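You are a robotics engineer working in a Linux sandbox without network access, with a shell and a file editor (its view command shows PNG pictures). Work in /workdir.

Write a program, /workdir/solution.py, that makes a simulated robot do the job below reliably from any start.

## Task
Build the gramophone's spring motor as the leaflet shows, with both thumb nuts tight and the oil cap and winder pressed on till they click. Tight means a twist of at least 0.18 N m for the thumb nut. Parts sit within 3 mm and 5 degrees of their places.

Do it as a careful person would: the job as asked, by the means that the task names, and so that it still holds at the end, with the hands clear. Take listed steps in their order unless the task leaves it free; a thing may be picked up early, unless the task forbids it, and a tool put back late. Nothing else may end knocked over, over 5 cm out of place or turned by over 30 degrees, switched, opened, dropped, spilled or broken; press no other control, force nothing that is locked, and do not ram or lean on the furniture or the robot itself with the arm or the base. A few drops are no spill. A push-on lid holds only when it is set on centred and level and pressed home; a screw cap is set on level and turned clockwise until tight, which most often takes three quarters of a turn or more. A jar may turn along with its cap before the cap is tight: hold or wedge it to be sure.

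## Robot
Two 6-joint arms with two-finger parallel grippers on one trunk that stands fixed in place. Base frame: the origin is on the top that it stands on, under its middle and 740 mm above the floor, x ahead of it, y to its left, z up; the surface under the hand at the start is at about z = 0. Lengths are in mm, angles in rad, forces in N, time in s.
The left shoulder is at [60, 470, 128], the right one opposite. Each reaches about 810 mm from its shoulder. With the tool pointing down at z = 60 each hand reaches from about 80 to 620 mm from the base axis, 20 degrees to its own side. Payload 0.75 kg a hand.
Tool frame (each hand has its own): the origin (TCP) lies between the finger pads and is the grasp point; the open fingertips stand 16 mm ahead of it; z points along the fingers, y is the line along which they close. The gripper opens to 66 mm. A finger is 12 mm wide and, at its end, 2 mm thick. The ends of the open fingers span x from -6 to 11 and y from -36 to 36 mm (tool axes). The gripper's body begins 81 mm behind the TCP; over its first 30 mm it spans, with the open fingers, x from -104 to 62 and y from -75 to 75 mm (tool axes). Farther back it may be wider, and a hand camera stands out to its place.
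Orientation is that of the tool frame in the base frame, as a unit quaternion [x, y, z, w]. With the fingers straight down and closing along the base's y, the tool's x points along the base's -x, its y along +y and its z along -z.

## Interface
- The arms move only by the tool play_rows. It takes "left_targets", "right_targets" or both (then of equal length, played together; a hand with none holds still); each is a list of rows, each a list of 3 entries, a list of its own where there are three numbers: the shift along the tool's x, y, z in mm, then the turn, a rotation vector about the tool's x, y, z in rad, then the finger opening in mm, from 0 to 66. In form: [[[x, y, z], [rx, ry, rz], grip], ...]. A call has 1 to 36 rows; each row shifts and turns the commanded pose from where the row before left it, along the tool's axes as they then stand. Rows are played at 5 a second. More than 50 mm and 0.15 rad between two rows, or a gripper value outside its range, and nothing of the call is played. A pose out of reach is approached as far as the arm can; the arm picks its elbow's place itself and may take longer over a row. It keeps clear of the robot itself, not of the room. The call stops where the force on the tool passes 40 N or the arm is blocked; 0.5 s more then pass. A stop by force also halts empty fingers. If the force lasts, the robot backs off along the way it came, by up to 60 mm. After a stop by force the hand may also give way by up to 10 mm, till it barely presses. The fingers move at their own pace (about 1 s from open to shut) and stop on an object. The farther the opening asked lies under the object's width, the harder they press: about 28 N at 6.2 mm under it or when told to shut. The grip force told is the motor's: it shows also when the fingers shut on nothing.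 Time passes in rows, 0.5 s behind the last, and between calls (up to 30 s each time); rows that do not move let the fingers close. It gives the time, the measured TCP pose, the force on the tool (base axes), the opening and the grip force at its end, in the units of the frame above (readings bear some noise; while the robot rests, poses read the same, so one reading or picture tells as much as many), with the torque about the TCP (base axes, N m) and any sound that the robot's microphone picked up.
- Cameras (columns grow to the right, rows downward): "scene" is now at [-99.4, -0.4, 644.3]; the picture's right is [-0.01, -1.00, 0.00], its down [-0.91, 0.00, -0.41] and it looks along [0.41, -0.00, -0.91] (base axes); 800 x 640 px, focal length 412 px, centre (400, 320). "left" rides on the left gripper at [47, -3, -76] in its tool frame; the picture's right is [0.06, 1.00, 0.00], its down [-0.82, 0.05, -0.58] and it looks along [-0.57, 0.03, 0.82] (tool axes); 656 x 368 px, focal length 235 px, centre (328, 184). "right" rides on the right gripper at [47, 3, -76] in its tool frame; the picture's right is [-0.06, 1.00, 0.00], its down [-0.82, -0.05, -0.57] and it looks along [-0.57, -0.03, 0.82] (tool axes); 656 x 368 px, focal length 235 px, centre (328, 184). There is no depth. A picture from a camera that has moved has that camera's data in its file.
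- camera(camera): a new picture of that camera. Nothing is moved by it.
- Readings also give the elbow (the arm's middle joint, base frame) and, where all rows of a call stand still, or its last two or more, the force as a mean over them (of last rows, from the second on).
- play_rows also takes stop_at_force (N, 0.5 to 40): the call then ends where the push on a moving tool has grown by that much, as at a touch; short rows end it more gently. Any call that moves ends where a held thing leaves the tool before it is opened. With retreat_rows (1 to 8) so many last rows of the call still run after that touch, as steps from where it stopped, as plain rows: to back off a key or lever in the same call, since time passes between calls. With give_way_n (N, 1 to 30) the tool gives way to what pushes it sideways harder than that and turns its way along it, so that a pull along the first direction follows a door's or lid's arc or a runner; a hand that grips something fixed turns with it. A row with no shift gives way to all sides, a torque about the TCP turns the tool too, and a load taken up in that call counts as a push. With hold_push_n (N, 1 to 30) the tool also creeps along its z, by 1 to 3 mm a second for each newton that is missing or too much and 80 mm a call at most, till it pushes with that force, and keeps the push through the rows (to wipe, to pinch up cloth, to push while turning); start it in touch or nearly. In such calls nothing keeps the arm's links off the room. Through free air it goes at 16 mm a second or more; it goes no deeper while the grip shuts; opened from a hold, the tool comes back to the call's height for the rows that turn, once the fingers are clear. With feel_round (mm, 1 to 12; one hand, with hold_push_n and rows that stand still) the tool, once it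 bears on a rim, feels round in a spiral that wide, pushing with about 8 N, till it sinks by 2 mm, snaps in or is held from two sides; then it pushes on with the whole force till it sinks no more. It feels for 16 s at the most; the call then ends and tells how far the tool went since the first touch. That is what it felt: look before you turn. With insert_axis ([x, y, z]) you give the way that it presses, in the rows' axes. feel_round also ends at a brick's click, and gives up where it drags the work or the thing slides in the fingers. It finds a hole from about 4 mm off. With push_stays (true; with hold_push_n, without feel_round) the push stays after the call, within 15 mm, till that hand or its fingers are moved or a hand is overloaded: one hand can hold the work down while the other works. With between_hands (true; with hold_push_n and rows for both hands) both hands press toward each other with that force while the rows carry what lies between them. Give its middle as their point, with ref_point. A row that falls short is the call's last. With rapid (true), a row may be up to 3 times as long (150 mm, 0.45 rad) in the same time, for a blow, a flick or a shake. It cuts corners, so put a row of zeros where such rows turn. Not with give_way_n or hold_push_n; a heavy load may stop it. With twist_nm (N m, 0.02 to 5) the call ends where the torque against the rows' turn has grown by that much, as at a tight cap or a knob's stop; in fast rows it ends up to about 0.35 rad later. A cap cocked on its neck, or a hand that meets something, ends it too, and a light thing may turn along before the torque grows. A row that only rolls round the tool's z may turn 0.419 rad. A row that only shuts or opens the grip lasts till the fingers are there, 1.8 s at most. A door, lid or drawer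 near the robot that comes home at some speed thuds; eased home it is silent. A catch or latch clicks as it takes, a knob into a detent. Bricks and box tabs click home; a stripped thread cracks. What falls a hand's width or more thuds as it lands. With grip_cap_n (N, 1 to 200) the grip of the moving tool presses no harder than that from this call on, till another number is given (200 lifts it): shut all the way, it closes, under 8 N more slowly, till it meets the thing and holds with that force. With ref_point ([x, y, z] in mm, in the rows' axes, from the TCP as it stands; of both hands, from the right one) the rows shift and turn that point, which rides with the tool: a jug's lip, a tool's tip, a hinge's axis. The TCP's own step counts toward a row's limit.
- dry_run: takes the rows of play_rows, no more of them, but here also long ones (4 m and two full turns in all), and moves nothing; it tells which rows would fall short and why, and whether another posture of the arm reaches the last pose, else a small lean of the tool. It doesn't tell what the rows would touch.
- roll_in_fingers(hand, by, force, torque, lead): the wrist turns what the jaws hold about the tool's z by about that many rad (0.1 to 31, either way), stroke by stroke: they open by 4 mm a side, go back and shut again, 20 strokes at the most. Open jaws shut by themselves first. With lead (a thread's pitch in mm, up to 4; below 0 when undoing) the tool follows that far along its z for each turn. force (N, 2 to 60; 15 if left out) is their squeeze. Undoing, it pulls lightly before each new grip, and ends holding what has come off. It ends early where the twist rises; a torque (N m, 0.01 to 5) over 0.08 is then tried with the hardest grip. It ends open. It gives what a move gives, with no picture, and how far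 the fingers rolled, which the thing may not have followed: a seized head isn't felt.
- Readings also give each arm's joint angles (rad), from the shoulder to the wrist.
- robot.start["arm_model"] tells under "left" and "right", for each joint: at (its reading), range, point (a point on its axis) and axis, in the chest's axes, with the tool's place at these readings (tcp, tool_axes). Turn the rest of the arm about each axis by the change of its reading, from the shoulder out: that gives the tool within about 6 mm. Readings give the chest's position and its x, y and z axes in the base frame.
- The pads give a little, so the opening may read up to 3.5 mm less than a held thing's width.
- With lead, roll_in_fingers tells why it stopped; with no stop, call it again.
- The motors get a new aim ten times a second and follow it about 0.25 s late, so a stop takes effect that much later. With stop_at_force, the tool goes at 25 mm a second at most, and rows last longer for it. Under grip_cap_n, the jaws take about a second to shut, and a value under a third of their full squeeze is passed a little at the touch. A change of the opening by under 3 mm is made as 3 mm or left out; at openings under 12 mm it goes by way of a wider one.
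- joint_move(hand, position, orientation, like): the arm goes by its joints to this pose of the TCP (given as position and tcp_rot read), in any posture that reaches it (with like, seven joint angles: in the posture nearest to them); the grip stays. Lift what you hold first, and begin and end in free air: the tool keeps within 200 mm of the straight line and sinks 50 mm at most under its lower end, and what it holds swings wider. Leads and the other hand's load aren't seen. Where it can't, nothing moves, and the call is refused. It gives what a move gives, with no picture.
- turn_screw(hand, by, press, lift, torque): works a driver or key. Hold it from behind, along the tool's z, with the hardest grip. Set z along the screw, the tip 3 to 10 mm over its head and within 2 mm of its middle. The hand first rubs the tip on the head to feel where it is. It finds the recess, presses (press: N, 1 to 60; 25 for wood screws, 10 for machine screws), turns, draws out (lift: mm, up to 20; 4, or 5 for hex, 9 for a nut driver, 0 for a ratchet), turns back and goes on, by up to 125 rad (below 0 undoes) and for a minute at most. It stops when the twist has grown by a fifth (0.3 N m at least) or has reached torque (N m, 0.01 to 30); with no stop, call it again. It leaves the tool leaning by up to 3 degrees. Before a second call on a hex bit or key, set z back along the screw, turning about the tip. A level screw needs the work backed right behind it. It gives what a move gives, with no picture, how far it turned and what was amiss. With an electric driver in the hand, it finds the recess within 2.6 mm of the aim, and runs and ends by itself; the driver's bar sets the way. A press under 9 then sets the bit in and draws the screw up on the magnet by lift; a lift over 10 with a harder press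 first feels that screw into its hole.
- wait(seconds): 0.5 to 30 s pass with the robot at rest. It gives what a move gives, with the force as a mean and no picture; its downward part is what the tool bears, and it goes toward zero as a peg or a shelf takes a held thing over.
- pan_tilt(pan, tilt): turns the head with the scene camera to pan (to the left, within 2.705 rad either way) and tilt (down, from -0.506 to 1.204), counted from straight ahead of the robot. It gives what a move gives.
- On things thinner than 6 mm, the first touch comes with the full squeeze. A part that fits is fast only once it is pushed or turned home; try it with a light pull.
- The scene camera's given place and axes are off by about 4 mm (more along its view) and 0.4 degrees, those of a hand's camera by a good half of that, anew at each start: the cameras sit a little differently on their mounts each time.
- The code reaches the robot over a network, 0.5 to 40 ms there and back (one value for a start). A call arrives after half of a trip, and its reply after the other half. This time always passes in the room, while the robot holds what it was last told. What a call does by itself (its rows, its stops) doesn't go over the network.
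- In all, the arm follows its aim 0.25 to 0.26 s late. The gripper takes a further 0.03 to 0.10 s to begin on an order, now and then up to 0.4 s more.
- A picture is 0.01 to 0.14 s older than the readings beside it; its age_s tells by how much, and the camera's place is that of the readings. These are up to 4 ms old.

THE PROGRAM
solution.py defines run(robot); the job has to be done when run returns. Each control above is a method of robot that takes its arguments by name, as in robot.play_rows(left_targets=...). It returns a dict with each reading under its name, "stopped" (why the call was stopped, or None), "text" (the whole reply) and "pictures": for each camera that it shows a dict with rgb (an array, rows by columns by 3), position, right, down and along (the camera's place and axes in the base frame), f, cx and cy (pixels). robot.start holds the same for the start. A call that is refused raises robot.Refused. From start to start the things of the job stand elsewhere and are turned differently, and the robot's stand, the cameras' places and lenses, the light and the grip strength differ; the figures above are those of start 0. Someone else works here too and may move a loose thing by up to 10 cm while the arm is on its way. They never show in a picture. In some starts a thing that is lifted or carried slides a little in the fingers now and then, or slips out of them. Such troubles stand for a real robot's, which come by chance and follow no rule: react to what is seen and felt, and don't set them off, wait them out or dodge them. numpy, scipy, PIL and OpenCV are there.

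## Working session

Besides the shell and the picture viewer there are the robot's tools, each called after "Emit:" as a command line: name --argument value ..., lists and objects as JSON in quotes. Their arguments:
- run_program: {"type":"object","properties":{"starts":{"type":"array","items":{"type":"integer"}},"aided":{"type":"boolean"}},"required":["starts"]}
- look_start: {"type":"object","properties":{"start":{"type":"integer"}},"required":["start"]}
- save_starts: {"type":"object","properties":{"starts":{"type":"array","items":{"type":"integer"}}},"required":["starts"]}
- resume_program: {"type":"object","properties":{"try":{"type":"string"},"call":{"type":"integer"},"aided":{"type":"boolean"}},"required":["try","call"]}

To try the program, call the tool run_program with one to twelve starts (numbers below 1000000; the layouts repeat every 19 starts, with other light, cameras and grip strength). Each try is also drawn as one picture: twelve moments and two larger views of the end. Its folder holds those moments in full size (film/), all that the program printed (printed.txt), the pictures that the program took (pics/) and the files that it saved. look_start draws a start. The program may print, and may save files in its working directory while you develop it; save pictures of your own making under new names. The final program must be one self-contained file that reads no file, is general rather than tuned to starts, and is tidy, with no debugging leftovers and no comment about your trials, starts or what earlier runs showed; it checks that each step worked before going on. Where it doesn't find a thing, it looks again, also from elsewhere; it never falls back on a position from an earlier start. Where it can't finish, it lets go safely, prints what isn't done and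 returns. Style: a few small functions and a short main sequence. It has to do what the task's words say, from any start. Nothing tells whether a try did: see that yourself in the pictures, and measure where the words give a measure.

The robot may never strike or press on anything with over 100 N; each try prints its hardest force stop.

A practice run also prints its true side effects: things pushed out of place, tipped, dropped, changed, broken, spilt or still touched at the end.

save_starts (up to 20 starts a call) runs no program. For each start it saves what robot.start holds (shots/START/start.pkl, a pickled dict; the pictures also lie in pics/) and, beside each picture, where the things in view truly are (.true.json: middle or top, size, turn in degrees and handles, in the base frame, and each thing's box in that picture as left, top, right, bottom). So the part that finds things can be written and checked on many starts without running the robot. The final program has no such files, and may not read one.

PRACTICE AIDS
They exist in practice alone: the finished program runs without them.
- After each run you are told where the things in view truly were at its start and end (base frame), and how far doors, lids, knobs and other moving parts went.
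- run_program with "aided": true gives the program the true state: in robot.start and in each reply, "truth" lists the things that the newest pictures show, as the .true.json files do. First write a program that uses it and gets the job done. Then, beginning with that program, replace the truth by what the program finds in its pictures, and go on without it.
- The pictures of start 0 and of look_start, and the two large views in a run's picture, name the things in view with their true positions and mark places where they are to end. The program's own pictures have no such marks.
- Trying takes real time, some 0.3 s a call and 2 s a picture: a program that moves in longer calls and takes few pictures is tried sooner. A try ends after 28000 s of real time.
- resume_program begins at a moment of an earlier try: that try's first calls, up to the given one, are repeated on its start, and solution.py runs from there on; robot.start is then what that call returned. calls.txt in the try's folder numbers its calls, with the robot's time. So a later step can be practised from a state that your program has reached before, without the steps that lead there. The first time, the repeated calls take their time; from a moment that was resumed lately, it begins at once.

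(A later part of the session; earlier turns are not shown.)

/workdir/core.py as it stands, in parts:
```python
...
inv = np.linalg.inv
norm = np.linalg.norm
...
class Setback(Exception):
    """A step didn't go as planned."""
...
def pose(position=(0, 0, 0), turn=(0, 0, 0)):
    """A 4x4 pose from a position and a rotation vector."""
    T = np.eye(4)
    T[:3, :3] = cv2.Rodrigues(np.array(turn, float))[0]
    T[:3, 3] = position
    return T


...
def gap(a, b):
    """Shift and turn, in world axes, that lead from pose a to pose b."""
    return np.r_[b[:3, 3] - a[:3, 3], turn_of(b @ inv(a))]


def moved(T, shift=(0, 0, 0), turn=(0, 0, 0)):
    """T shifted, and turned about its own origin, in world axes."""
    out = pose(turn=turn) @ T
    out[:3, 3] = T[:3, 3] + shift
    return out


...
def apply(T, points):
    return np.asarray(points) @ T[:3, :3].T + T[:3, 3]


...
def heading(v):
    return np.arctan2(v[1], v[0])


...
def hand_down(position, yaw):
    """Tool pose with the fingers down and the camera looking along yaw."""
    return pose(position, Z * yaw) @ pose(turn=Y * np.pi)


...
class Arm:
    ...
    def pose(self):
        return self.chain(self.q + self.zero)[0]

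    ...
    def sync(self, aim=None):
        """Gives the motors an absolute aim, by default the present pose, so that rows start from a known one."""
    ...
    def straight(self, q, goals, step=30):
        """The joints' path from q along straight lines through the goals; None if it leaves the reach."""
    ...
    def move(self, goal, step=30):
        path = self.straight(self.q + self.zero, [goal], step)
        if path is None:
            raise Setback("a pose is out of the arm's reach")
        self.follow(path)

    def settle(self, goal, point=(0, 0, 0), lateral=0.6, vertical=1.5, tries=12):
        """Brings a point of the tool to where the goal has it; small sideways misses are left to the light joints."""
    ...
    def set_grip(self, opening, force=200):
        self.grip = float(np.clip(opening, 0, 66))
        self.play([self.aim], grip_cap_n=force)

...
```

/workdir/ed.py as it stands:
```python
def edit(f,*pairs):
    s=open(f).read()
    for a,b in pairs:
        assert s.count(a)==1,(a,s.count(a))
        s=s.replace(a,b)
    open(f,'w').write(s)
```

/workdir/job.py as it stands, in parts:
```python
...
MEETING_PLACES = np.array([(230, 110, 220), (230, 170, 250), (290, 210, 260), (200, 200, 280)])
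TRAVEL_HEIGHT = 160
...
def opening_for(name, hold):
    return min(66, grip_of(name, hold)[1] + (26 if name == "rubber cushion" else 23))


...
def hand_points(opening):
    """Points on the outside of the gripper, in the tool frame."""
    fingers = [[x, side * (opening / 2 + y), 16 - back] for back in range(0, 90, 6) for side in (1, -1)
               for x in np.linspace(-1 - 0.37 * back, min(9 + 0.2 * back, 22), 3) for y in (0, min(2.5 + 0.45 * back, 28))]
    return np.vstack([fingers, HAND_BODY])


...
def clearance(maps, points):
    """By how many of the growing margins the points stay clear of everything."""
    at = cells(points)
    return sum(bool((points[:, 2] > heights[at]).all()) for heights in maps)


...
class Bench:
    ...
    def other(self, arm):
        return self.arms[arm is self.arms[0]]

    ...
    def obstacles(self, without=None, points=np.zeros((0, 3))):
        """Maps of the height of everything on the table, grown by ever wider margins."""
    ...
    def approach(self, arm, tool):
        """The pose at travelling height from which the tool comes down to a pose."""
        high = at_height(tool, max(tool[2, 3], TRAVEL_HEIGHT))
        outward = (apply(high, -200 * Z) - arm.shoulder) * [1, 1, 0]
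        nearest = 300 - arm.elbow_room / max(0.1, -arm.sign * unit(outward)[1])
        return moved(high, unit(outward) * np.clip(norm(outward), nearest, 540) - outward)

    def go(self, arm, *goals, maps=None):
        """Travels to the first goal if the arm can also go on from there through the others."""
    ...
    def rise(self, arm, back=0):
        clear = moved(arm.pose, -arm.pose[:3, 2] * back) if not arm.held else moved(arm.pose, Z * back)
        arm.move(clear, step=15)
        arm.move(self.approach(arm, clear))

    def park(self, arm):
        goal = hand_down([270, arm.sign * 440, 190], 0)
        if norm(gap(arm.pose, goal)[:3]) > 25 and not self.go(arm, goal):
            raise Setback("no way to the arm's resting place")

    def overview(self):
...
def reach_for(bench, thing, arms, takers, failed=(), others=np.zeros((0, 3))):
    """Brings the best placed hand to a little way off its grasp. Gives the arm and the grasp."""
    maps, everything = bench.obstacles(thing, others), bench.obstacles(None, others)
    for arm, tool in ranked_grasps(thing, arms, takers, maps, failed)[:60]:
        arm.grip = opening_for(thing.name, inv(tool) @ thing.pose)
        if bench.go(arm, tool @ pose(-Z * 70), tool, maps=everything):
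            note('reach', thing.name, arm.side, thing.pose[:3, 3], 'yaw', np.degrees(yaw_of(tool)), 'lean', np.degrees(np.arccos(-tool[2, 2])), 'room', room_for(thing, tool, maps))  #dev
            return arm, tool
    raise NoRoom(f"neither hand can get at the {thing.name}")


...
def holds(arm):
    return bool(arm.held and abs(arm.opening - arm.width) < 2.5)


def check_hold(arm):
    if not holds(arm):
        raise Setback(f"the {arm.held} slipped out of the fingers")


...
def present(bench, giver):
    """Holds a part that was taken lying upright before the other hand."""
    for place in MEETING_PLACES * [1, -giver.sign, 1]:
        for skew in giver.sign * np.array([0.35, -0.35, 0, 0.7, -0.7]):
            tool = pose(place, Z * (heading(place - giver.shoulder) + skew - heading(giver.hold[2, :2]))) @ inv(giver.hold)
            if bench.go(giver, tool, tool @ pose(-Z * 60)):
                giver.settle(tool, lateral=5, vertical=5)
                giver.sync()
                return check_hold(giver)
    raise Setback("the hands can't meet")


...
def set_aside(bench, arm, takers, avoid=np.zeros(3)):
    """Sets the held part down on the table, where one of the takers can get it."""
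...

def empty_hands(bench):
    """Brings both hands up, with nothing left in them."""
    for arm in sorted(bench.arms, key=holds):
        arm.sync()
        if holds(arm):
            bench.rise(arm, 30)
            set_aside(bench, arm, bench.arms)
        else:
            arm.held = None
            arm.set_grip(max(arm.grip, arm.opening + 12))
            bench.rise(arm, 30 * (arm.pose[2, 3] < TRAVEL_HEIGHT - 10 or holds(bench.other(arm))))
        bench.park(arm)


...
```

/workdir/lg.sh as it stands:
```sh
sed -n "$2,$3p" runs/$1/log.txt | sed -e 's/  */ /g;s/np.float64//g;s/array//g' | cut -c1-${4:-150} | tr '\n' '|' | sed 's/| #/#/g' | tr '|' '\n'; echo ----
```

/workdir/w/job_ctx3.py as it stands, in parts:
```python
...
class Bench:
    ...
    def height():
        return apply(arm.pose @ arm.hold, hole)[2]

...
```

```bash
cd /workdir && mkdir -p bak/c9 && cp core.py parts.py calib.py room.py job.py bak/c9/ && python3 - <<'E'
from ed import edit
edit('job.py',
('''        clear = moved(arm.pose, -arm.pose[:3, 2] * back) if not arm.held else moved(arm.pose, Z * back)
        arm.move(clear, step=15)
        arm.move(self.approach(arm, clear))

    def park(self, arm):
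        goal = hand_down([270, arm.sign * 440, 190], 0)
        if norm(gap(arm.pose, goal)[:3]) > 25 and not self.go(arm, goal):
            raise Setback("no way to the arm's resting place")
''','''        """Draws the hand back and up to travelling height. Once it is there, it goes on only where it can."""
        clear = moved(arm.pose, -arm.pose[:3, 2] * back) if not arm.held else moved(arm.pose, Z * back)
        for goal, step in (clear, 15), (self.approach(arm, clear), 30):
            if arm.pose[2, 3] < TRAVEL_HEIGHT - 10 or arm.straight(arm.q + arm.zero, [goal]):
                arm.move(goal, step)

    def park(self, arm):
        """Takes an arm to its resting place, with narrower margins if it starts from a tight spot."""
        goal = hand_down([270, arm.sign * 440, 190], 0)
        if norm(gap(arm.pose, goal)[:3]) > 25 and not any(self.go(arm, goal, maps=self.obstacles()[:n]) for n in (4, 2, 1)):
            raise Setback("no way to the arm's resting place")
'''),
('''        arm.grip = opening_for(thing.name, inv(tool) @ thing.pose)
        if bench.go(arm, tool @ pose(-Z * 70), tool, maps=everything):
''','''        if not holds(bench.other(arm)):
            bench.park(bench.other(arm))
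        arm.grip = opening_for(thing.name, inv(tool) @ thing.pose)
        if bench.go(arm, tool @ pose(-Z * 70), tool, maps=everything):
'''),
('''    """Holds a part that was taken lying upright before the other hand."""
    for place in MEETING_PLACES * [1, -giver.sign, 1]:
        for skew in giver.sign * np.array([0.35, -0.35, 0, 0.7, -0.7]):
            tool = pose(place, Z * (heading(place - giver.shoulder) + skew - heading(giver.hold[2, :2]))) @ inv(giver.hold)
            if bench.go(giver, tool, tool @ pose(-Z * 60)):
                giver.settle(tool, lateral=5, vertical=5)
                giver.sync()
                return check_hold(giver)
''','''    """Holds a part that was taken lying upright before the other hand, if possible where there is room to back off."""
    maps, backed_off = bench.obstacles(), hand_points(giver.opening) - Z * 60
    tools = [pose(place, Z * (heading(place - giver.shoulder) + skew - heading(giver.hold[2, :2]))) @ inv(giver.hold)
             for place in MEETING_PLACES * [1, -giver.sign, 1] for skew in giver.sign * np.array([0.35, -0.35, 0, 0.7, -0.7])]
    for tool in sorted(tools, key=lambda tool: not clearance(maps, apply(tool, backed_off))):
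        if bench.go(giver, tool, tool @ pose(-Z * 60)):
            giver.settle(tool, lateral=5, vertical=5)
            giver.sync()
            return check_hold(giver)
'''),
('''def empty_hands(bench):
    """Brings both hands up, with nothing left in them."""
    for arm in sorted(bench.arms, key=holds):
        arm.sync()
        if holds(arm):
            bench.rise(arm, 30)
            set_aside(bench, arm, bench.arms)
        else:
            arm.held = None
            arm.set_grip(max(arm.grip, arm.opening + 12))
            bench.rise(arm, 30 * (arm.pose[2, 3] < TRAVEL_HEIGHT - 10 or holds(bench.other(arm))))
        bench.park(arm)
''','''def empty_hand(bench, arm):
    """Brings a hand to rest with nothing left in it."""
    arm.sync()
    if holds(arm):
        bench.rise(arm, 30)
        set_aside(bench, arm, bench.arms)
    else:
        arm.held = None
        arm.set_grip(max(arm.grip, arm.opening + 12))
        hemmed_in = arm.pose[2, 3] < TRAVEL_HEIGHT - 10 or norm(gap(arm.pose, bench.other(arm).pose)[:3]) < 70
        bench.rise(arm, 30 * hemmed_in)
    bench.park(arm)


def empty_hands(bench):
    """Brings both hands to rest: an empty one first, unless the other is in its way."""
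    first, second = sorted(bench.arms, key=holds)
    try:
        empty_hand(bench, first)
    except Setback:
        empty_hand(bench, second)
        empty_hand(bench, first)
    else:
        empty_hand(bench, second)
'''))
E
cp stub.py solution.py; cat upto.txt; echo 5 > upto.txt; echo runs/038_start142/state3_362.pkl > resume.txt; python3 -c "import job"
```

```text
15
```

Emit:
resume_program --try "038_start142" --call 362 --aided true

```text
start 142: the program ran to its end; ended at 728 s after 149 calls; force stops 0; side effects: none; picture: runs/040_start142/film.png
truly, at the start (base frame, mm): fibre wheel middle [62.0, 177.0, 19.0], turned -162.0 degrees; spring barrel middle [175.0, 268.0, 13.0], turned 63.0 degrees; brass wheel middle [329.0, 272.0, 20.0], turned -61.0 degrees; governor middle [90.0, -8.0, 20.0], turned -8.0 degrees; motor bridge middle [333.0, -285.0, 27.0], turned -93.0 degrees; pillar middle [309.0, -142.0, 21.0], turned -81.0 degrees; rubber cushion middle [17.0, -197.0, 5.0], turned 123.0 degrees; pillar middle [259.0, -156.0, 21.0], turned -141.0 degrees; rubber cushion middle [58.0, -299.0, 5.0], turned 82.0 degrees; turntable hub middle [40.0, -78.0, 9.0], turned -93.0 degrees; thumb nut middle [292.0, 58.0, 7.0], turned 78.0 degrees; thumb nut middle [98.0, -181.0, 7.0], turned 109.0 degrees; oil cap middle [165.0, -393.0, 9.0], turned -10.0 degrees; winder middle [149.0, -316.0, 9.0], turned -57.0 degrees; leaflet middle [506.0, 81.0, 133.0], turned -97.0 degrees; bridge rest middle [333.0, -285.0, 11.0], turned -93.0 degrees
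truly, at the end (base frame, mm): fibre wheel middle [200.0, -23.0, 37.0], turned -162.0 degrees; spring barrel middle [200.0, 45.0, 31.0], turned 35.0 degrees; brass wheel middle [200.0, 9.0, 38.0], turned 115.0 degrees; ratchet middle [200.0, 45.0, 51.0], turned -80.0 degrees; governor middle [200.0, -50.0, 38.0], turned -1.0 degrees; motor bridge middle [333.0, -285.0, 27.0], turned -93.0 degrees; pillar middle [309.0, -142.0, 21.0], turned -81.0 degrees; rubber cushion middle [17.0, -197.0, 5.0], turned 123.0 degrees; pillar middle [259.0, -156.0, 21.0], turned -141.0 degrees; rubber cushion middle [58.0, -299.0, 5.0], turned 82.0 degrees; turntable hub middle [40.0, -78.0, 9.0], turned -93.0 degrees; thumb nut middle [292.0, 58.0, 7.0], turned 78.0 degrees; thumb nut middle [98.0, -181.0, 7.0], turned 109.0 degrees; oil cap middle [165.0, -393.0, 9.0], turned -10.0 degrees; winder middle [149.0, -316.0, 9.0], turned -57.0 degrees; bridge rest middle [333.0, -285.0, 11.0], turned -93.0 degrees
Setback with the brass wheel: the brass wheel isn't where it was seen
```

```bash
cd /workdir && ./lg.sh 040_start142 1 70 170; cat build.py; cat lint.py
```

```text
===== brass wheel 2 362
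survey 43 [] []
reach brass wheel left [313. 0.9 -0. ] yaw -60.0 lean 0.0 room 4#0
inspect brass wheel [0.6 4.1 0. 0. 0. 0. ] ['brass w-0:0.74', 'rubber -0:0.42', 'brass w~7:0.41', 'pillar-0:0.30']#1
sight 0.01 [-8.1 0.7 0. 0. ]
SETBACK the brass wheel isn't where it was seen
survey 40 [] []
reach brass wheel left [332.5 76.4 -0. ] yaw -15.0 lean 0.0 room 4#2
inspect brass wheel [ 10.9 2.9 40.5 179.1 0. 0. ] ['brass w~41:0.78', 'brass w-0:0.59', 'rubber -0:0.48', 'pillar-0:0.43']
reach brass wheel right [343.4 79.2 40.5] yaw -105.0 lean 44.69 room 4#3
inspect brass wheel [0.9 0.5 0. 0. 0. 0. ] ['brass w~41:0.73', 'brass w-0:0.50', 'brass w~7:0.49', 'thumb n-0:0.41']#4
sight 0.74 [-0.1 0.5 -0. 0. ]#5
sight 0.59 [ 0. -0.3 0. 0. ]
closed 13.4 33.0 12.2 [11.5 0.4 4.6]
reach brass wheel left [228.2 169.6 250.9] yaw -64.39 lean 0.0 room 4
giver [-0. 0. -0.1]#6
sight 0.62 [-2.7 -0.9 0. -0. ]#7
sight 0.53 [-0.2 2.5 0. -0. ]#8
sight 0.61 [ 0.1 -0.3 0. -0. ]
closed 44.0 32.9 43.8 [ 2.8 0.3 40.9]
giver [-0.5 0.2 -0. ] ([-1.0, -3.0, -1.0], 3)#9
in hand 0.6 [-0.3 0. -0. 0. -0. -0. ] ([-5.0, -2.0, -0.0], 2)
bed 0.97 [ 0.4 -0.3 0.2] 0.08
near [ 0.4 0.3 71.6 0.1 0.1 0.1] F [ 1. -1.6 0. ] 44.0
sunk [ 1.5 -1.3 67.8 0.5 -0.1 0. ] F [-1.6 5.1 9.4] 44.0
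 push 4 [205. 7.1 59.4] [-1.2 2.1 -0.1] it sank and bears again, or is held from two sides; the comm
felt [ 0.2 2.5 18.7 1.5 0.2 -0.2] F [-0.2 1.8 0.2] 44.0#10
on axis brass wheel 0.45 [-3.4 -0.1] ([-5.0, -2.0, -1.0], 1)
lowered [ 0.4 1.2 18.5 -0.1 -0.1 0. ] F [ 2.5 -7.5 1.6] 44.0#11
mounted brass wheel 0.55 [ 0.1 -1.5] [([200.0, 9.0, 38.0], 0)]
===== governor 4 457
survey 35 [] []
reach governor right [ 93.6 -11.9 -0. ] yaw 84.27 lean 0.0 room 3#12
inspect governor [1.5 0. 0. 0. 0. 0. ] ['governo-0:0.72', 'rubber -0:0.52', 'winder0:0.45', 'thumb n-0:0.43']#13
sight 0.7 [ 0.3 -0.1 0. -1.4]#14
sight 0.73 [-0.3 0.2 0. 1.4]
closed 16.7 32.8 16.6 [ 3.4 0.1 46.3]#15
in hand 0.4 [ 0.3 1.2 -0. -0. -0. -21.4] ([-6.0, 3.0, -0.0], 0)
bed 0.98 [0.3 0.3 0.2] 0.09
near [ 0.2 0.3 82.4 -0.1 -0.1 -0. ] F [0.2 1.5 1.4] 16.7
sunk [ 0. -0.6 70.9 -1.1 0.4 0. ] F [0.8 2.2 1.9] 16.7#16
on axis governor 0.38 [0.2 0. ] ([-5.0, 3.0, -0.0], 1)
lowered [-0.1 -0.3 45. -0. 0. -0. ] F [1.1 2.3 1.6] 16.7
lowered [ 0.1 -0.1 19.6 0.2 -0.1 0. ] F [1.1 1.1 2.1] 16.7
lowered [ 0.2 0.6 18.3 0.4 -0.2 -0.1] F [ 0.3 -1.8 9.9] 16.9#17
mounted governor 0.51 [ 0.2 -0. ] [([200.0, -50.0, 38.0], 0)]
----
import re,sys
HEAD='''"""Builds the gramophone's spring motor.

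Both arms and all three cameras are first calibrated on the motor bed. Then each part is found by matching its shape
to the pictures, taken (a lying one is stood up by passing it from hand to hand), threaded onto its post, checked there
by the hand's camera and, where the leaflet asks for it, screwed tight or pressed home.
"""
'''
out=[]
for m in ('core','parts','calib','room','job'):
    L=[l for l in open(m+'.py').read().split('\n') if not l.rstrip().endswith('#dev') and not re.match(r'from (core|parts|calib|room) import',l)]
    out.append('\n'.join(L).strip('\n'))
s=HEAD+'\n\n\n'.join(out)+'\n'
s=re.sub(r'\n{4,}','\n\n\n',s)
assert 'note(' not in s and '#dev' not in s and 'PICS' not in s and 'truth' not in s
compile(s,'solution.py','exec')
open(sys.argv[1] if len(sys.argv)>1 else 'solution.py','w').write(s)
print(len(s.split('\n')),'lines; longest',max(map(len,s.split('\n'))))
import ast,sys,builtins,symtable,re
src=open('solution.py').read()
import importlib.util
spec=importlib.util.spec_from_file_location('s','solution.py');m=importlib.util.module_from_spec(spec);spec.loader.exec_module(m)
def walk(t):
    for s in t.get_symbols():
        if s.is_global() and s.is_referenced() and not hasattr(m,s.get_name()) and not hasattr(builtins,s.get_name()): print('undefined',s.get_name(),t.get_name())
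        if t.get_type()=='function' and s.is_local() and not s.is_referenced() and not s.get_name().startswith(('_','.')) and not any(s.get_name() in [x.get_name() for x in c.get_symbols()] for c in t.get_children()): print('unused local',s.get_name(),t.get_name())
    for c in t.get_children(): walk(c)
walk(symtable.symtable(src,'s','exec'))
tree=ast.parse(src)
names=[n.name for n in ast.walk(tree) if isinstance(n,(ast.FunctionDef,ast.ClassDef))]+[t.id for n in tree.body if isinstance(n,ast.Assign) for x in n.targets for t in ast.walk(x) if isinstance(t,ast.Name)]
for n in set(names):
    if len(re.findall(r'\b'+n+r'\b',src))<2: print('unused',n)
top=[n.name for n in tree.body if isinstance(n,(ast.FunctionDef,ast.ClassDef))]
print('dups',[n for n in set(top) if top.count(n)>1])
attrs={n.attr for n in ast.walk(tree) if isinstance(n,ast.Attribute)}
print([a for a in ('force','reply','truth','last_twist') if a in attrs])
```

```bash
cd /workdir && echo 15 > upto.txt && python3 build.py && python3 lint.py && cp solution.py final_v4.py
```

```text
1842 lines; longest 132
undefined a top
undefined x top
undefined y top
undefined name top
undefined shape top
undefined points top
undefined side top
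unused local opening finger_points
unused local spans finger_outline
unused local self sample
unused local self sweep
unused local lever sink
unused local eye lambda
unused local half_x block
unused local half_y block
unused local d genexpr
unused local tones likeness
unused local level draw
unused local total templates
unused local eye bridge_outline
unused local bed misses
unused local errors misses
unused local least_area patches
unused local labels patches
unused local base robot_feet
unused local eye lambda
unused local half_y panel
unused local opening hand_points
unused local points skin
unused local axis ways_to_take
unused local without obstacles
unused local self route
unused local halfway route
unused local self approach
unused local thing forget
unused local step arms_for
unused local points room_for
unused local avoid resting_places
unused local T on_post
unused run
dups []
[]
```

Emit:
run_program --starts '[152,153,154,155,156,157,158,159,160,161,162,163]'

```text
start 152: the program ran to its end; ended at 1318 s after 944 calls; force stops 0; side effects: none; picture: runs/041_start152/film.png
truly, at the start (base frame, mm): fibre wheel middle [18.0, 273.0, 19.0], turned 120.0 degrees; spring barrel middle [96.0, 95.0, 13.0], turned -15.0 degrees; brass wheel middle [282.0, 345.0, 20.0], turned -173.0 degrees; ratchet middle [161.0, 238.0, 8.0], turned -18.0 degrees; governor middle [363.0, 176.0, 20.0], turned 136.0 degrees; motor bridge middle [266.0, -257.0, 27.0], turned -87.0 degrees; pillar middle [89.0, -235.0, 21.0], turned -4.0 degrees; rubber cushion middle [197.0, -339.0, 5.0], turned -19.0 degrees; pillar middle [131.0, -220.0, 21.0], turned -170.0 degrees; rubber cushion middle [388.0, -223.0, 5.0], turned -20.0 degrees; turntable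 hub middle [311.0, 86.0, 9.0], turned -33.0 degrees; thumb nut middle [136.0, -349.0, 7.0], turned -10.0 degrees; thumb nut middle [391.0, -21.0, 7.0], turned 88.0 degrees; oil cap middle [131.0, -309.0, 9.0], turned -166.0 degrees; winder middle [138.0, -161.0, 9.0], turned -103.0 degrees; wheel board middle [280.0, 245.0, 13.0], turned -90.0 degrees
truly, at the end (base frame, mm): fibre wheel middle [200.0, -23.0, 37.0], turned 134.0 degrees; spring barrel middle [200.0, 45.0, 31.0], turned -91.0 degrees; brass wheel middle [200.0, 9.0, 38.0], turned 128.0 degrees; governor middle [197.0, -53.0, 38.0], turned 79.0 degrees; motor bridge middle [200.0, 1.0, 64.0], turned -90.0 degrees; pillar middle [200.0, -90.0, 39.0], turned -4.0 degrees; rubber cushion middle [200.0, -90.0, 73.0], turned 60.0 degrees; pillar middle [200.0, 90.0, 39.0], turned 176.0 degrees; turntable hub middle [200.0, -23.0, 77.0], turned -63.0 degrees; thumb nut middle [200.0, -90.0, 84.0], turned -5.0 degrees; thumb nut middle [200.0, 90.0, 84.0], turned -66.0 degrees; oil cap middle [200.0, -53.0, 78.0], turned -136.0 degrees; winder middle [200.0, 45.0, 89.0], turned 91.0 degrees; bridge rest middle [266.0, -257.0, 11.0], turned -87.0 degrees; wheel board middle [280.0, 245.0, 13.0], turned -90.0 degrees; mug middle [570.0, -530.0, 48.0], turned -78.0 degrees
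The spring motor is built.

start 153: the program ran to its end; ended at 1185 s after 935 calls; force stops 0; side effects: none; picture: runs/041_start153/film.png
truly, at the start (base frame, mm): fibre wheel middle [207.0, 266.0, 19.0], turned 59.0 degrees; spring barrel middle [100.0, 314.0, 13.0], turned -39.0 degrees; brass wheel middle [39.0, 133.0, 20.0], turned -128.0 degrees; ratchet middle [109.0, 132.0, 8.0], turned -93.0 degrees; governor middle [290.0, 275.0, 20.0], turned -69.0 degrees; motor bridge middle [286.0, -266.0, 27.0], turned -90.0 degrees; pillar middle [127.0, -191.0, 21.0], turned -102.0 degrees; rubber cushion middle [187.0, -285.0, 5.0], turned 7.0 degrees; pillar middle [111.0, 43.0, 21.0], turned -89.0 degrees; rubber cushion middle [349.0, -171.0, 5.0], turned 4.0 degrees; turntable hub middle [204.0, 147.0, 9.0], turned 96.0 degrees; thumb nut middle [130.0, -279.0, 7.0], turned -105.0 degrees; thumb nut middle [305.0, -114.0, 7.0], turned -9.0 degrees; oil cap middle [74.0, -272.0, 9.0], turned -8.0 degrees; winder middle [213.0, -183.0, 9.0], turned 73.0 degrees; leaflet middle [498.0, -87.0, 133.0], turned -92.0 degrees
truly, at the end (base frame, mm): fibre wheel middle [200.0, -23.0, 37.0], turned 29.0 degrees; spring barrel middle [200.0, 45.0, 31.0], turned -53.0 degrees; brass wheel middle [200.0, 9.0, 38.0], turned -128.0 degrees; ratchet middle [200.0, 45.0, 51.0], turned -137.0 degrees; governor middle [203.0, -55.0, 38.0], turned -121.0 degrees; motor bridge middle [200.0, 0.0, 64.0], turned -90.0 degrees; pillar middle [200.0, -90.0, 39.0], turned -85.0 degrees; pillar middle [200.0, 90.0, 39.0], turned -79.0 degrees; rubber cushion middle [200.0, 90.0, 73.0], turned -145.0 degrees; turntable hub middle [200.0,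 -23.0, 77.0], turned 138.0 degrees; thumb nut middle [200.0, -90.0, 84.0], turned -83.0 degrees; thumb nut middle [200.0, 90.0, 84.0], turned -59.0 degrees; oil cap middle [200.0, -53.0, 78.0], turned -9.0 degrees; winder middle [200.0, 45.0, 89.0], turned 90.0 degrees; bridge rest middle [286.0, -266.0, 11.0], turned -90.0 degrees; wheel board middle [333.0, 244.0, 13.0], turned -89.0 degrees
The spring motor is built.

start 154: the program ran to its end; ended at 1206 s after 1025 calls; force stops 0; side effects: none; picture: runs/041_start154/film.png
truly, at the start (base frame, mm): fibre wheel middle [84.0, 312.0, 19.0], turned 46.0 degrees; spring barrel middle [196.0, 275.0, 13.0], turned -99.0 degrees; brass wheel middle [277.0, 318.0, 32.0], turned -138.0 degrees; ratchet middle [455.0, 390.0, 8.0], turned 3.0 degrees; governor middle [354.0, 220.0, 20.0], turned -93.0 degrees; motor bridge middle [298.0, -146.0, 27.0], turned -89.0 degrees; pillar middle [-4.0, -249.0, 21.0], turned 155.0 degrees; rubber cushion middle [176.0, -300.0, 5.0], turned -150.0 degrees; pillar middle [109.0, -151.0, 21.0], turned -140.0 degrees; rubber cushion middle [380.0, -153.0, 5.0], turned 127.0 degrees; turntable hub middle [326.0, 87.0, 9.0], turned 43.0 degrees; thumb nut middle [68.0, -196.0, 7.0], turned -67.0 degrees; thumb nut middle [131.0, -237.0, 7.0], turned -16.0 degrees; oil cap middle [108.0, 100.0, 9.0], turned 64.0 degrees; winder middle [36.0, 159.0, 9.0], turned -53.0 degrees; bridge rest middle [298.0, -146.0, 11.0], turned -89.0 degrees
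truly, at the end (base frame, mm): fibre wheel middle [200.0, 77.0, 37.0], turned 35.0 degrees; spring barrel middle [200.0, 145.0, 31.0], turned -145.0 degrees; brass wheel middle [200.0, 109.0, 38.0], turned 164.0 degrees; governor middle [202.0, 45.0, 38.0], turned -137.0 degrees; motor bridge middle [200.0, 99.0, 64.0], turned -90.0 degrees; pillar middle [200.0, 10.0, 39.0], turned 172.0 degrees; rubber cushion middle [200.0, 10.0, 73.0], turned 113.0 degrees; pillar middle [200.0, 190.0, 39.0], turned -168.0 degrees; turntable hub middle [200.0, 77.0, 77.0], turned 13.0 degrees; thumb nut middle [200.0, 190.0, 84.0], turned -149.0 degrees; thumb nut middle [200.0, 10.0, 84.0], turned -25.0 degrees; oil cap middle [200.0, 47.0, 78.0], turned -12.0 degrees; winder middle [200.0, 145.0, 89.0], turned 90.0 degrees; wheel board middle [280.0, 345.0, 13.0], turned -90.0 degrees; mug middle [570.0, -430.0, 48.0], turned -78.0 degrees; bridge rest middle [298.0, -146.0, 11.0], turned -89.0 degrees
Setback with the rubber cushion: the rubber cushion isn't where it was seen
The spring motor is built.

start 155: the program ran to its end; ended at 1160 s after 936 calls; force stops 0; side effects: none; picture: runs/041_start155/film.png
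truly, at the start (base frame, mm): fibre wheel middle [58.0, 160.0, 19.0], turned -75.0 degrees; spring barrel middle [194.0, 241.0, 13.0], turned -173.0 degrees; brass wheel middle [351.0, 278.0, 20.0], turned 28.0 degrees; ratchet middle [84.0, 89.0, 8.0], turned -50.0 degrees; governor middle [313.0, 138.0, 9.0], turned 162.0 degrees; motor bridge middle [336.0, -248.0, 27.0], turned -92.0 degrees; pillar middle [91.0, 28.0, 21.0], turned 110.0 degrees; rubber cushion middle [232.0, -237.0, 5.0], turned 50.0 degrees; pillar middle [48.0, -255.0, 21.0], turned -111.0 degrees; rubber cushion middle [161.0, -354.0, 5.0], turned 92.0 degrees; turntable hub middle [147.0, 350.0, 9.0], turned 74.0 degrees; thumb nut middle [315.0, -1.0, 7.0], turned 102.0 degrees; thumb nut middle [187.0, -303.0, 7.0], turned -76.0 degrees; oil cap middle [293.0, 56.0, 9.0], turned 125.0 degrees; winder middle [168.0, -182.0, 9.0], turned 171.0 degrees; motor bed middle [200.0, 0.0, 48.0], turned -90.0 degrees
truly, at the end (base frame, mm): fibre wheel middle [200.0, -23.0, 37.0], turned -75.0 degrees; spring barrel middle [200.0, 46.0, 31.0], turned 110.0 degrees; brass wheel middle [200.0, 9.0, 38.0], turned -33.0 degrees; governor middle [203.0, -52.0, 38.0], turned -67.0 degrees; motor bridge middle [200.0, 1.0, 64.0], turned -90.0 degrees; pillar middle [200.0, 91.0, 39.0], turned 51.0 degrees; pillar middle [200.0, -90.0, 39.0], turned -113.0 degrees; rubber cushion middle [200.0, -90.0, 73.0], turned 145.0 degrees; turntable hub middle [200.0, -22.0, 77.0], turned 27.0 degrees; thumb nut middle [200.0, 90.0, 84.0], turned 52.0 degrees; thumb nut middle [200.0, -90.0, 84.0], turned -54.0 degrees; oil cap middle [200.0, -53.0, 78.0], turned 66.0 degrees; winder middle [200.0, 45.0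, 89.0], turned 90.0 degrees; wheel board middle [280.0, 245.0, 13.0], turned -90.0 degrees; bridge rest middle [336.0, -248.0, 11.0], turned -92.0 degrees; mug middle [570.0, -530.0, 48.0], turned -78.0 degrees
Setback with the turntable hub: the turntable hub slid off its post
Setback with the turntable hub: it isn't on its post
The spring motor is built.

start 156: the program ran to its end; ended at 1251 s after 1010 calls; force stops 0; side effects: none; picture: runs/041_start156/film.png
truly, at the start (base frame, mm): fibre wheel middle [57.0, 289.0, 19.0], turned 77.0 degrees; spring barrel middle [150.0, 250.0, 13.0], turned -134.0 degrees; brass wheel middle [290.0, 173.0, 32.0], turned 109.0 degrees; ratchet middle [100.0, -31.0, 8.0], turned 42.0 degrees; governor middle [51.0, 219.0, 20.0], turned -154.0 degrees; motor bridge middle [195.0, -251.0, 27.0], turned -99.0 degrees; pillar middle [398.0, -46.0, 21.0], turned -158.0 degrees; rubber cushion middle [390.0, 60.0, 5.0], turned 130.0 degrees; pillar middle [98.0, -172.0, 21.0], turned 179.0 degrees; rubber cushion middle [18.0, -191.0, 5.0], turned 11.0 degrees; turntable hub middle [328.0, -53.0, 9.0], turned -63.0 degrees; thumb nut middle [104.0, -234.0, 7.0], turned -142.0 degrees; thumb nut middle [80.0, -114.0, 7.0], turned -27.0 degrees; oil cap middle [341.0, 36.0, 9.0], turned -46.0 degrees; winder middle [34.0, -281.0, 9.0], turned -142.0 degrees; bridge rest middle [195.0, -251.0, 11.0], turned -99.0 degrees
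truly, at the end (base frame, mm): fibre wheel middle [200.0, -23.0, 37.0], turned 85.0 degrees; spring barrel middle [200.0, 45.0, 31.0], turned -149.0 degrees; brass wheel middle [200.0, 9.0, 38.0], turned 65.0 degrees; governor middle [201.0, -55.0, 38.0], turned -154.0 degrees; motor bridge middle [201.0, 0.0, 64.0], turned -90.0 degrees; pillar middle [200.0, -90.0, 39.0], turned 145.0 degrees; pillar middle [200.0, 90.0, 39.0], turned 157.0 degrees; rubber cushion middle [200.0, -90.0, 73.0], turned -7.0 degrees; turntable hub middle [200.0, -23.0, 77.0], turned -32.0 degrees; thumb nut middle [200.0, -90.0, 84.0], turned -150.0 degrees; thumb nut middle [200.0, 90.0, 84.0], turned -129.0 degrees; oil cap middle [200.0, -53.0, 78.0], turned -75.0 degrees; winder middle [200.0, 45.0, 89.0], turned -90.0 degrees; wheel board middle [283.0, 238.0, 13.0], turned -73.0 degrees; bridge rest middle [195.0, -251.0, 11.0], turned -99.0 degrees; mug middle [570.0, -530.0, 48.0], turned -78.0 degrees
Setback with the fibre wheel: stopped in row 3 (left hand): the held thing left the tool; the commanded pose is now the measured one
Setback with the governor: stopped in row 3 (left hand): the held thing left the tool; the commanded pose is now the measured one
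Setback with the winder: stopped in row 13 (right hand): the held thing left the tool; the commanded pose is now the measured one
The spring motor is built.

start 157: the program ran to its end; ended at 1096 s after 931 calls; force stops 0; side effects: none; picture: runs/041_start157/film.png
truly, at the start (base frame, mm): fibre wheel middle [49.0, 169.0, 19.0], turned -95.0 degrees; spring barrel middle [228.0, 375.0, 13.0], turned 84.0 degrees; brass wheel middle [359.0, 199.0, 20.0], turned 120.0 degrees; ratchet middle [335.0, -6.0, 8.0], turned -86.0 degrees; governor middle [121.0, 345.0, 20.0], turned -11.0 degrees; motor bridge middle [336.0, -275.0, 27.0], turned -76.0 degrees; pillar middle [380.0, 52.0, 21.0], turned 71.0 degrees; rubber cushion middle [313.0, -124.0, 5.0], turned 21.0 degrees; pillar middle [205.0, -280.0, 21.0], turned -46.0 degrees; rubber cushion middle [224.0, -358.0, 5.0], turned -171.0 degrees; turntable hub middle [180.0, 172.0, 9.0], turned -15.0 degrees; thumb nut middle [297.0, -79.0, 7.0], turned -11.0 degrees; thumb nut middle [3.0, -147.0, 7.0], turned 9.0 degrees; oil cap middle [274.0, 143.0, 9.0], turned -16.0 degrees; winder middle [81.0, -285.0, 9.0], turned 20.0 degrees; motor bed middle [200.0, 0.0, 48.0], turned -90.0 degrees
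truly, at the end (base frame, mm): fibre wheel middle [200.0, -22.0, 37.0], turned -94.0 degrees; spring barrel middle [199.0, 46.0, 31.0], turned 24.0 degrees; brass wheel middle [199.0, 10.0, 38.0], turned 76.0 degrees; governor middle [197.0, -51.0, 38.0], turned 92.0 degrees; motor bridge middle [199.0, 1.0, 64.0], turned -90.0 degrees; pillar middle [199.0, 91.0, 39.0], turned 70.0 degrees; pillar middle [200.0, -88.0, 39.0], turned -20.0 degrees; rubber cushion middle [200.0, -89.0, 73.0], turned -109.0 degrees; turntable hub middle [200.0, -22.0, 77.0], turned -60.0 degrees; thumb nut middle [199.0, 91.0, 84.0], turned -34.0 degrees; thumb nut middle [200.0, -89.0, 84.0], turned -85.0 degrees; oil cap middle [200.0, -52.0, 78.0], turned 0.0 degrees; winder middle [199.0, 46.0, 89.0], turned 91.0 degrees; bridge rest middle [336.0, -275.0, 11.0], turned -76.0 degrees; wheel board middle [280.0, 245.0, 13.0], turned -90.0 degrees; mug middle [570.0, -530.0, 48.0], turned -78.0 degrees
The spring motor is built.

start 158: the program ran to its end; ended at 1172 s after 935 calls; force stops 0; side effects: none; picture: runs/041_start158/film.png
truly, at the start (base frame, mm): fibre wheel middle [55.0, 123.0, 19.0], turned -164.0 degrees; spring barrel middle [79.0, 316.0, 13.0], turned 143.0 degrees; brass wheel middle [359.0, 337.0, 20.0], turned -47.0 degrees; ratchet middle [53.0, -71.0, 8.0], turned -15.0 degrees; governor middle [42.0, 216.0, 20.0], turned 125.0 degrees; motor bridge middle [282.0, -232.0, 27.0], turned -90.0 degrees; pillar middle [315.0, 29.0, 21.0], turned 84.0 degrees; rubber cushion middle [95.0, -344.0, 5.0], turned 56.0 degrees; pillar middle [107.0, -252.0, 21.0], turned 109.0 degrees; rubber cushion middle [392.0, 140.0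, 5.0], turned 66.0 degrees; turntable hub middle [162.0, 339.0, 9.0], turned 34.0 degrees; thumb nut middle [408.0, -224.0, 7.0], turned -110.0 degrees; thumb nut middle [197.0, -240.0, 7.0], turned 56.0 degrees; oil cap middle [125.0, -173.0, 9.0], turned 25.0 degrees; winder middle [297.0, 138.0, 9.0], turned -70.0 degrees; bridge rest middle [282.0, -232.0, 11.0], turned -90.0 degrees
truly, at the end (base frame, mm): fibre wheel middle [200.0, 27.0, 37.0], turned -179.0 degrees; spring barrel middle [200.0, 95.0, 31.0], turned 137.0 degrees; brass wheel middle [200.0, 59.0, 38.0], turned -106.0 degrees; governor middle [198.0, -5.0, 38.0], turned 135.0 degrees; motor bridge middle [199.0, 50.0, 64.0], turned -90.0 degrees; pillar middle [200.0, 140.0, 39.0], turned 67.0 degrees; rubber cushion middle [200.0, -40.0, 73.0], turned -9.0 degrees; pillar middle [200.0, -40.0, 39.0], turned 113.0 degrees; turntable hub middle [200.0, 27.0, 77.0], turned 5.0 degrees; thumb nut middle [200.0, 140.0, 84.0], turned -127.0 degrees; thumb nut middle [200.0, -40.0, 84.0], turned 64.0 degrees; oil cap middle [200.0, -3.0, 78.0], turned 40.0 degrees; winder middle [200.0, 95.0, 89.0], turned 90.0 degrees; wheel board middle [296.0, 313.0, 13.0], turned -79.0 degrees; bridge rest middle [282.0, -232.0, 11.0], turned -90.0 degrees; mug middle [570.0, -480.0, 48.0], turned -78.0 degrees
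The spring motor is built.

start 159: the program ran to its end; ended at 1153 s after 984 calls; force stops 0; side effects: none; picture: runs/041_start159/film.png
truly, at the start (base frame, mm): fibre wheel middle [60.0, 118.0, 19.0], turned 108.0 degrees; spring barrel middle [370.0, 277.0, 13.0], turned -176.0 degrees; brass wheel middle [331.0, 175.0, 20.0], turned -7.0 degrees; ratchet middle [66.0, 314.0, 8.0], turned -157.0 degrees; governor middle [205.0, 340.0, 20.0], turned -174.0 degrees; motor bridge middle [223.0, -320.0, 27.0], turned -109.0 degrees; pillar middle [364.0, 72.0, 21.0], turned 18.0 degrees; rubber cushion middle [78.0, -344.0, 5.0], turned -135.0 degrees; pillar middle [301.0, -73.0, 21.0], turned -52.0 degrees; rubber cushion middle [462.0, -280.0, 5.0], turned 29.0 degrees; turntable hub middle [98.0, 31.0, 9.0], turned -166.0 degrees; thumb nut middle [-7.0, -263.0, 7.0], turned -160.0 degrees; thumb nut middle [78.0, -24.0, 7.0], turned -172.0 degrees; oil cap middle [167.0, 239.0, 9.0], turned -164.0 degrees; winder middle [351.0, -177.0, 9.0], turned -10.0 degrees; leaflet middle [532.0, 50.0, 133.0], turned -91.0 degrees
truly, at the end (base frame, mm): fibre wheel middle [200.0, -23.0, 37.0], turned 107.0 degrees; spring barrel middle [200.0, 45.0, 31.0], turned 138.0 degrees; brass wheel middle [200.0, 9.0, 38.0], turned -52.0 degrees; governor middle [198.0, -55.0, 38.0], turned 132.0 degrees; motor bridge middle [201.0, 1.0, 64.0], turned -90.0 degrees; pillar middle [200.0, 90.0, 39.0], turned -23.0 degrees; rubber cushion middle [200.0, -90.0, 73.0], turned 159.0 degrees; pillar middle [200.0, -90.0, 39.0], turned -22.0 degrees; turntable hub middle [200.0, -23.0, 77.0], turned -122.0 degrees; thumb nut middle [200.0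, -90.0, 84.0], turned 161.0 degrees; thumb nut middle [200.0, 90.0, 84.0], turned -154.0 degrees; oil cap middle [200.0, -53.0, 78.0], turned 166.0 degrees; winder middle [200.0, 45.0, 89.0], turned 90.0 degrees; bridge rest middle [223.0, -320.0, 11.0], turned -109.0 degrees; wheel board middle [276.0, 263.0, 13.0], turned -88.0 degrees; mug middle [570.0, -530.0, 48.0], turned -78.0 degrees
Setback with the rubber cushion: the rubber cushion isn't where it was seen
The spring motor is built.

start 160: the program ran to its end; ended at 1230 s after 984 calls; force stops 0; side effects: none; picture: runs/041_start160/film.png
truly, at the start (base frame, mm): fibre wheel middle [329.0, 70.0, 19.0], turned -62.0 degrees; spring barrel middle [177.0, 212.0, 13.0], turned 92.0 degrees; brass wheel middle [45.0, 204.0, 20.0], turned 115.0 degrees; ratchet middle [67.0, 182.0, 8.0], turned 171.0 degrees; governor middle [345.0, 279.0, 20.0], turned -115.0 degrees; motor bridge middle [269.0, -284.0, 27.0], turned -89.0 degrees; pillar middle [318.0, -60.0, 21.0], turned -74.0 degrees; rubber cushion middle [105.0, -197.0, 5.0], turned 116.0 degrees; pillar middle [359.0, -313.0, 21.0], turned 66.0 degrees; rubber cushion middle [55.0, 69.0, 5.0], turned -37.0 degrees; turntable hub middle [130.0, 345.0, 9.0], turned -131.0 degrees; thumb nut middle [170.0, -159.0, 7.0], turned 128.0 degrees; thumb nut middle [320.0, -122.0, 7.0], turned 64.0 degrees; oil cap middle [203.0, -239.0, 9.0], turned -3.0 degrees; winder middle [80.0, -58.0, 9.0], turned -92.0 degrees; leaflet middle [502.0, 17.0, 133.0], turned -83.0 degrees
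truly, at the end (base frame, mm): fibre wheel middle [200.0, -23.0, 37.0], turned -92.0 degrees; spring barrel middle [200.0, 45.0, 31.0], turned 63.0 degrees; brass wheel middle [200.0, 10.0, 38.0], turned -76.0 degrees; governor middle [202.0, -55.0, 38.0], turned -146.0 degrees; motor bridge middle [199.0, 0.0, 64.0], turned -90.0 degrees; pillar middle [200.0, 90.0, 39.0], turned -106.0 degrees; rubber cushion middle [200.0, -90.0, 73.0], turned 113.0 degrees; pillar middle [200.0, -90.0, 39.0], turned 126.0 degrees; turntable hub middle [200.0, -22.0, 77.0], turned -162.0 degrees; thumb nut middle [200.0, -90.0, 84.0], turned 121.0 degrees; thumb nut middle [200.0, 90.0, 84.0], turned 28.0 degrees; oil cap middle [200.0, -53.0, 78.0], turned 87.0 degrees; winder middle [200.0, 45.0, 89.0], turned 90.0 degrees; bridge rest middle [269.0, -284.0, 11.0], turned -89.0 degrees; wheel board middle [280.0, 245.0, 13.0], turned -90.0 degrees; mug middle [570.0, -530.0, 48.0], turned -78.0 degrees
The spring motor is built.

start 161: the program ran to its end; ended at 1389 s after 1082 calls; force stops 0; side effects: none; picture: runs/041_start161/film.png
truly, at the start (base frame, mm): fibre wheel middle [62.0, 177.0, 19.0], turned -162.0 degrees; spring barrel middle [175.0, 268.0, 13.0], turned 63.0 degrees; brass wheel middle [329.0, 272.0, 20.0], turned -61.0 degrees; governor middle [90.0, -8.0, 20.0], turned -7.0 degrees; motor bridge middle [334.0, -284.0, 27.0], turned -93.0 degrees; pillar middle [309.0, -142.0, 21.0], turned -81.0 degrees; rubber cushion middle [17.0, -197.0, 5.0], turned 123.0 degrees; pillar middle [259.0, -156.0, 21.0], turned -141.0 degrees; rubber cushion middle [59.0, -299.0, 5.0], turned 82.0 degrees; turntable hub middle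 [41.0, -78.0, 9.0], turned -93.0 degrees; thumb nut middle [292.0, 58.0, 7.0], turned 78.0 degrees; thumb nut middle [98.0, -181.0, 7.0], turned 109.0 degrees; oil cap middle [166.0, -392.0, 9.0], turned -10.0 degrees; winder middle [149.0, -316.0, 9.0], turned -57.0 degrees; leaflet middle [506.0, 81.0, 133.0], turned -97.0 degrees; bridge rest middle [334.0, -284.0, 11.0], turned -93.0 degrees
truly, at the end (base frame, mm): fibre wheel middle [200.0, -23.0, 37.0], turned -161.0 degrees; spring barrel middle [200.0, 45.0, 31.0], turned 35.0 degrees; brass wheel middle [200.0, 9.0, 38.0], turned -62.0 degrees; governor middle [200.0, -50.0, 38.0], turned 6.0 degrees; motor bridge middle [200.0, 0.0, 64.0], turned -90.0 degrees; pillar middle [200.0, 90.0, 39.0], turned -95.0 degrees; pillar middle [200.0, -90.0, 39.0], turned -113.0 degrees; rubber cushion middle [200.0, -90.0, 73.0], turned 80.0 degrees; turntable hub middle [200.0, -23.0, 77.0], turned -122.0 degrees; thumb nut middle [200.0, 90.0, 84.0], turned -20.0 degrees; thumb nut middle [200.0, -90.0, 84.0], turned 105.0 degrees; oil cap middle [200.0, -53.0, 78.0], turned -95.0 degrees; winder middle [200.0, 45.0, 89.0], turned 90.0 degrees; bridge rest middle [334.0, -284.0, 11.0], turned -93.0 degrees; wheel board middle [276.0, 212.0, 13.0], turned -89.0 degrees; mug middle [570.0, -530.0, 48.0], turned -78.0 degrees
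The spring motor is built.

start 162: the program ran to its end; ended at 994 s after 862 calls; force stops 0; side effects: none; picture: runs/041_start162/film.png
truly, at the start (base frame, mm): fibre wheel middle [182.0, 199.0, 19.0], turned 37.0 degrees; spring barrel middle [373.0, 362.0, 13.0], turned -1.0 degrees; brass wheel middle [330.0, 127.0, 20.0], turned -19.0 degrees; ratchet middle [111.0, -78.0, 8.0], turned -34.0 degrees; governor middle [206.0, 268.0, 20.0], turned -176.0 degrees; motor bridge middle [256.0, -269.0, 27.0], turned -94.0 degrees; pillar middle [373.0, -18.0, 21.0], turned -102.0 degrees; rubber cushion middle [324.0, -224.0, 5.0], turned 152.0 degrees; pillar middle [117.0, -274.0, 21.0], turned -149.0 degrees; rubber cushion middle [287.0, -14.0, 5.0], turned 38.0 degrees; turntable hub middle [63.0, 203.0, 9.0], turned -42.0 degrees; thumb nut middle [92.0, -331.0, 7.0], turned 70.0 degrees; thumb nut middle [332.0, 60.0, 7.0], turned 31.0 degrees; oil cap middle [176.0, 357.0, 9.0], turned -87.0 degrees; winder middle [368.0, -94.0, 9.0], turned 80.0 degrees; motor bed middle [200.0, 0.0, 48.0], turned -90.0 degrees
truly, at the end (base frame, mm): fibre wheel middle [200.0, -23.0, 37.0], turned 8.0 degrees; spring barrel middle [200.0, 44.0, 31.0], turned -76.0 degrees; brass wheel middle [200.0, 9.0, 38.0], turned -64.0 degrees; governor middle [199.0, -56.0, 38.0], turned 160.0 degrees; motor bridge middle [200.0, -1.0, 64.0], turned -90.0 degrees; pillar middle [200.0, 90.0, 39.0], turned -170.0 degrees; rubber cushion middle [199.0, -90.0, 73.0], turned -112.0 degrees; pillar middle [200.0, -90.0, 39.0], turned -134.0 degrees; turntable hub middle [200.0, -23.0, 77.0], turned -42.0 degrees; thumb nut middle [200.0,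 -90.0, 84.0], turned 6.0 degrees; thumb nut middle [200.0, 90.0, 84.0], turned -24.0 degrees; oil cap middle [200.0, -53.0, 78.0], turned -132.0 degrees; winder middle [200.0, 45.0, 89.0], turned 90.0 degrees; bridge rest middle [256.0, -269.0, 11.0], turned -94.0 degrees; wheel board middle [280.0, 245.0, 13.0], turned -90.0 degrees; mug middle [570.0, -530.0, 48.0], turned -78.0 degrees
The spring motor is built.

start 163: the program ran to its end; ended at 1084 s after 963 calls; force stops 0; side effects: none; picture: runs/041_start163/film.png
truly, at the start (base frame, mm): fibre wheel middle [40.0, 166.0, 19.0], turned 3.0 degrees; spring barrel middle [120.0, 320.0, 13.0], turned 143.0 degrees; brass wheel middle [225.0, 283.0, 20.0], turned 123.0 degrees; ratchet middle [176.0, 173.0, 8.0], turned -135.0 degrees; governor middle [342.0, 298.0, 20.0], turned -20.0 degrees; motor bridge middle [278.0, -251.0, 27.0], turned -70.0 degrees; pillar middle [414.0, -314.0, 21.0], turned 15.0 degrees; rubber cushion middle [290.0, -57.0, 5.0], turned 52.0 degrees; pillar middle [78.0, -209.0, 21.0], turned 6.0 degrees; rubber cushion middle [78.0, -346.0, 5.0], turned 73.0 degrees; turntable hub middle [110.0, 184.0, 9.0], turned -144.0 degrees; thumb nut middle [174.0, -281.0, 7.0], turned 110.0 degrees; thumb nut middle [-5.0, -167.0, 7.0], turned -175.0 degrees; oil cap middle [105.0, 74.0, 9.0], turned 159.0 degrees; winder middle [170.0, -377.0, 9.0], turned 125.0 degrees; bridge rest middle [278.0, -251.0, 11.0], turned -70.0 degrees
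truly, at the end (base frame, mm): fibre wheel middle [200.0, -23.0, 37.0], turned 9.0 degrees; spring barrel middle [200.0, 45.0, 31.0], turned 129.0 degrees; brass wheel middle [200.0, 9.0, 38.0], turned 76.0 degrees; governor middle [203.0, -53.0, 38.0], turned -83.0 degrees; motor bridge middle [200.0, 0.0, 64.0], turned -90.0 degrees; pillar middle [200.0, -90.0, 39.0], turned 65.0 degrees; pillar middle [200.0, 90.0, 39.0], turned -52.0 degrees; rubber cushion middle [200.0, -90.0, 73.0], turned -23.0 degrees; turntable hub middle [200.0, -23.0, 77.0], turned -165.0 degrees; thumb nut middle [200.0, -90.0, 84.0], turned 113.0 degrees; thumb nut middle [200.0, 90.0, 84.0], turned 85.0 degrees; oil cap middle [200.0, -53.0, 78.0], turned 114.0 degrees; winder middle [200.0, 45.0, 89.0], turned 90.0 degrees; bridge rest middle [278.0, -251.0, 11.0], turned -70.0 degrees; wheel board middle [280.0, 245.0, 13.0], turned -90.0 degrees; mug middle [570.0, -530.0, 48.0], turned -78.0 degrees
Setback with the motor bridge: stopped in row 3 (right hand): the held thing left the tool; the commanded pose is now the measured one
The spring motor is built.
```

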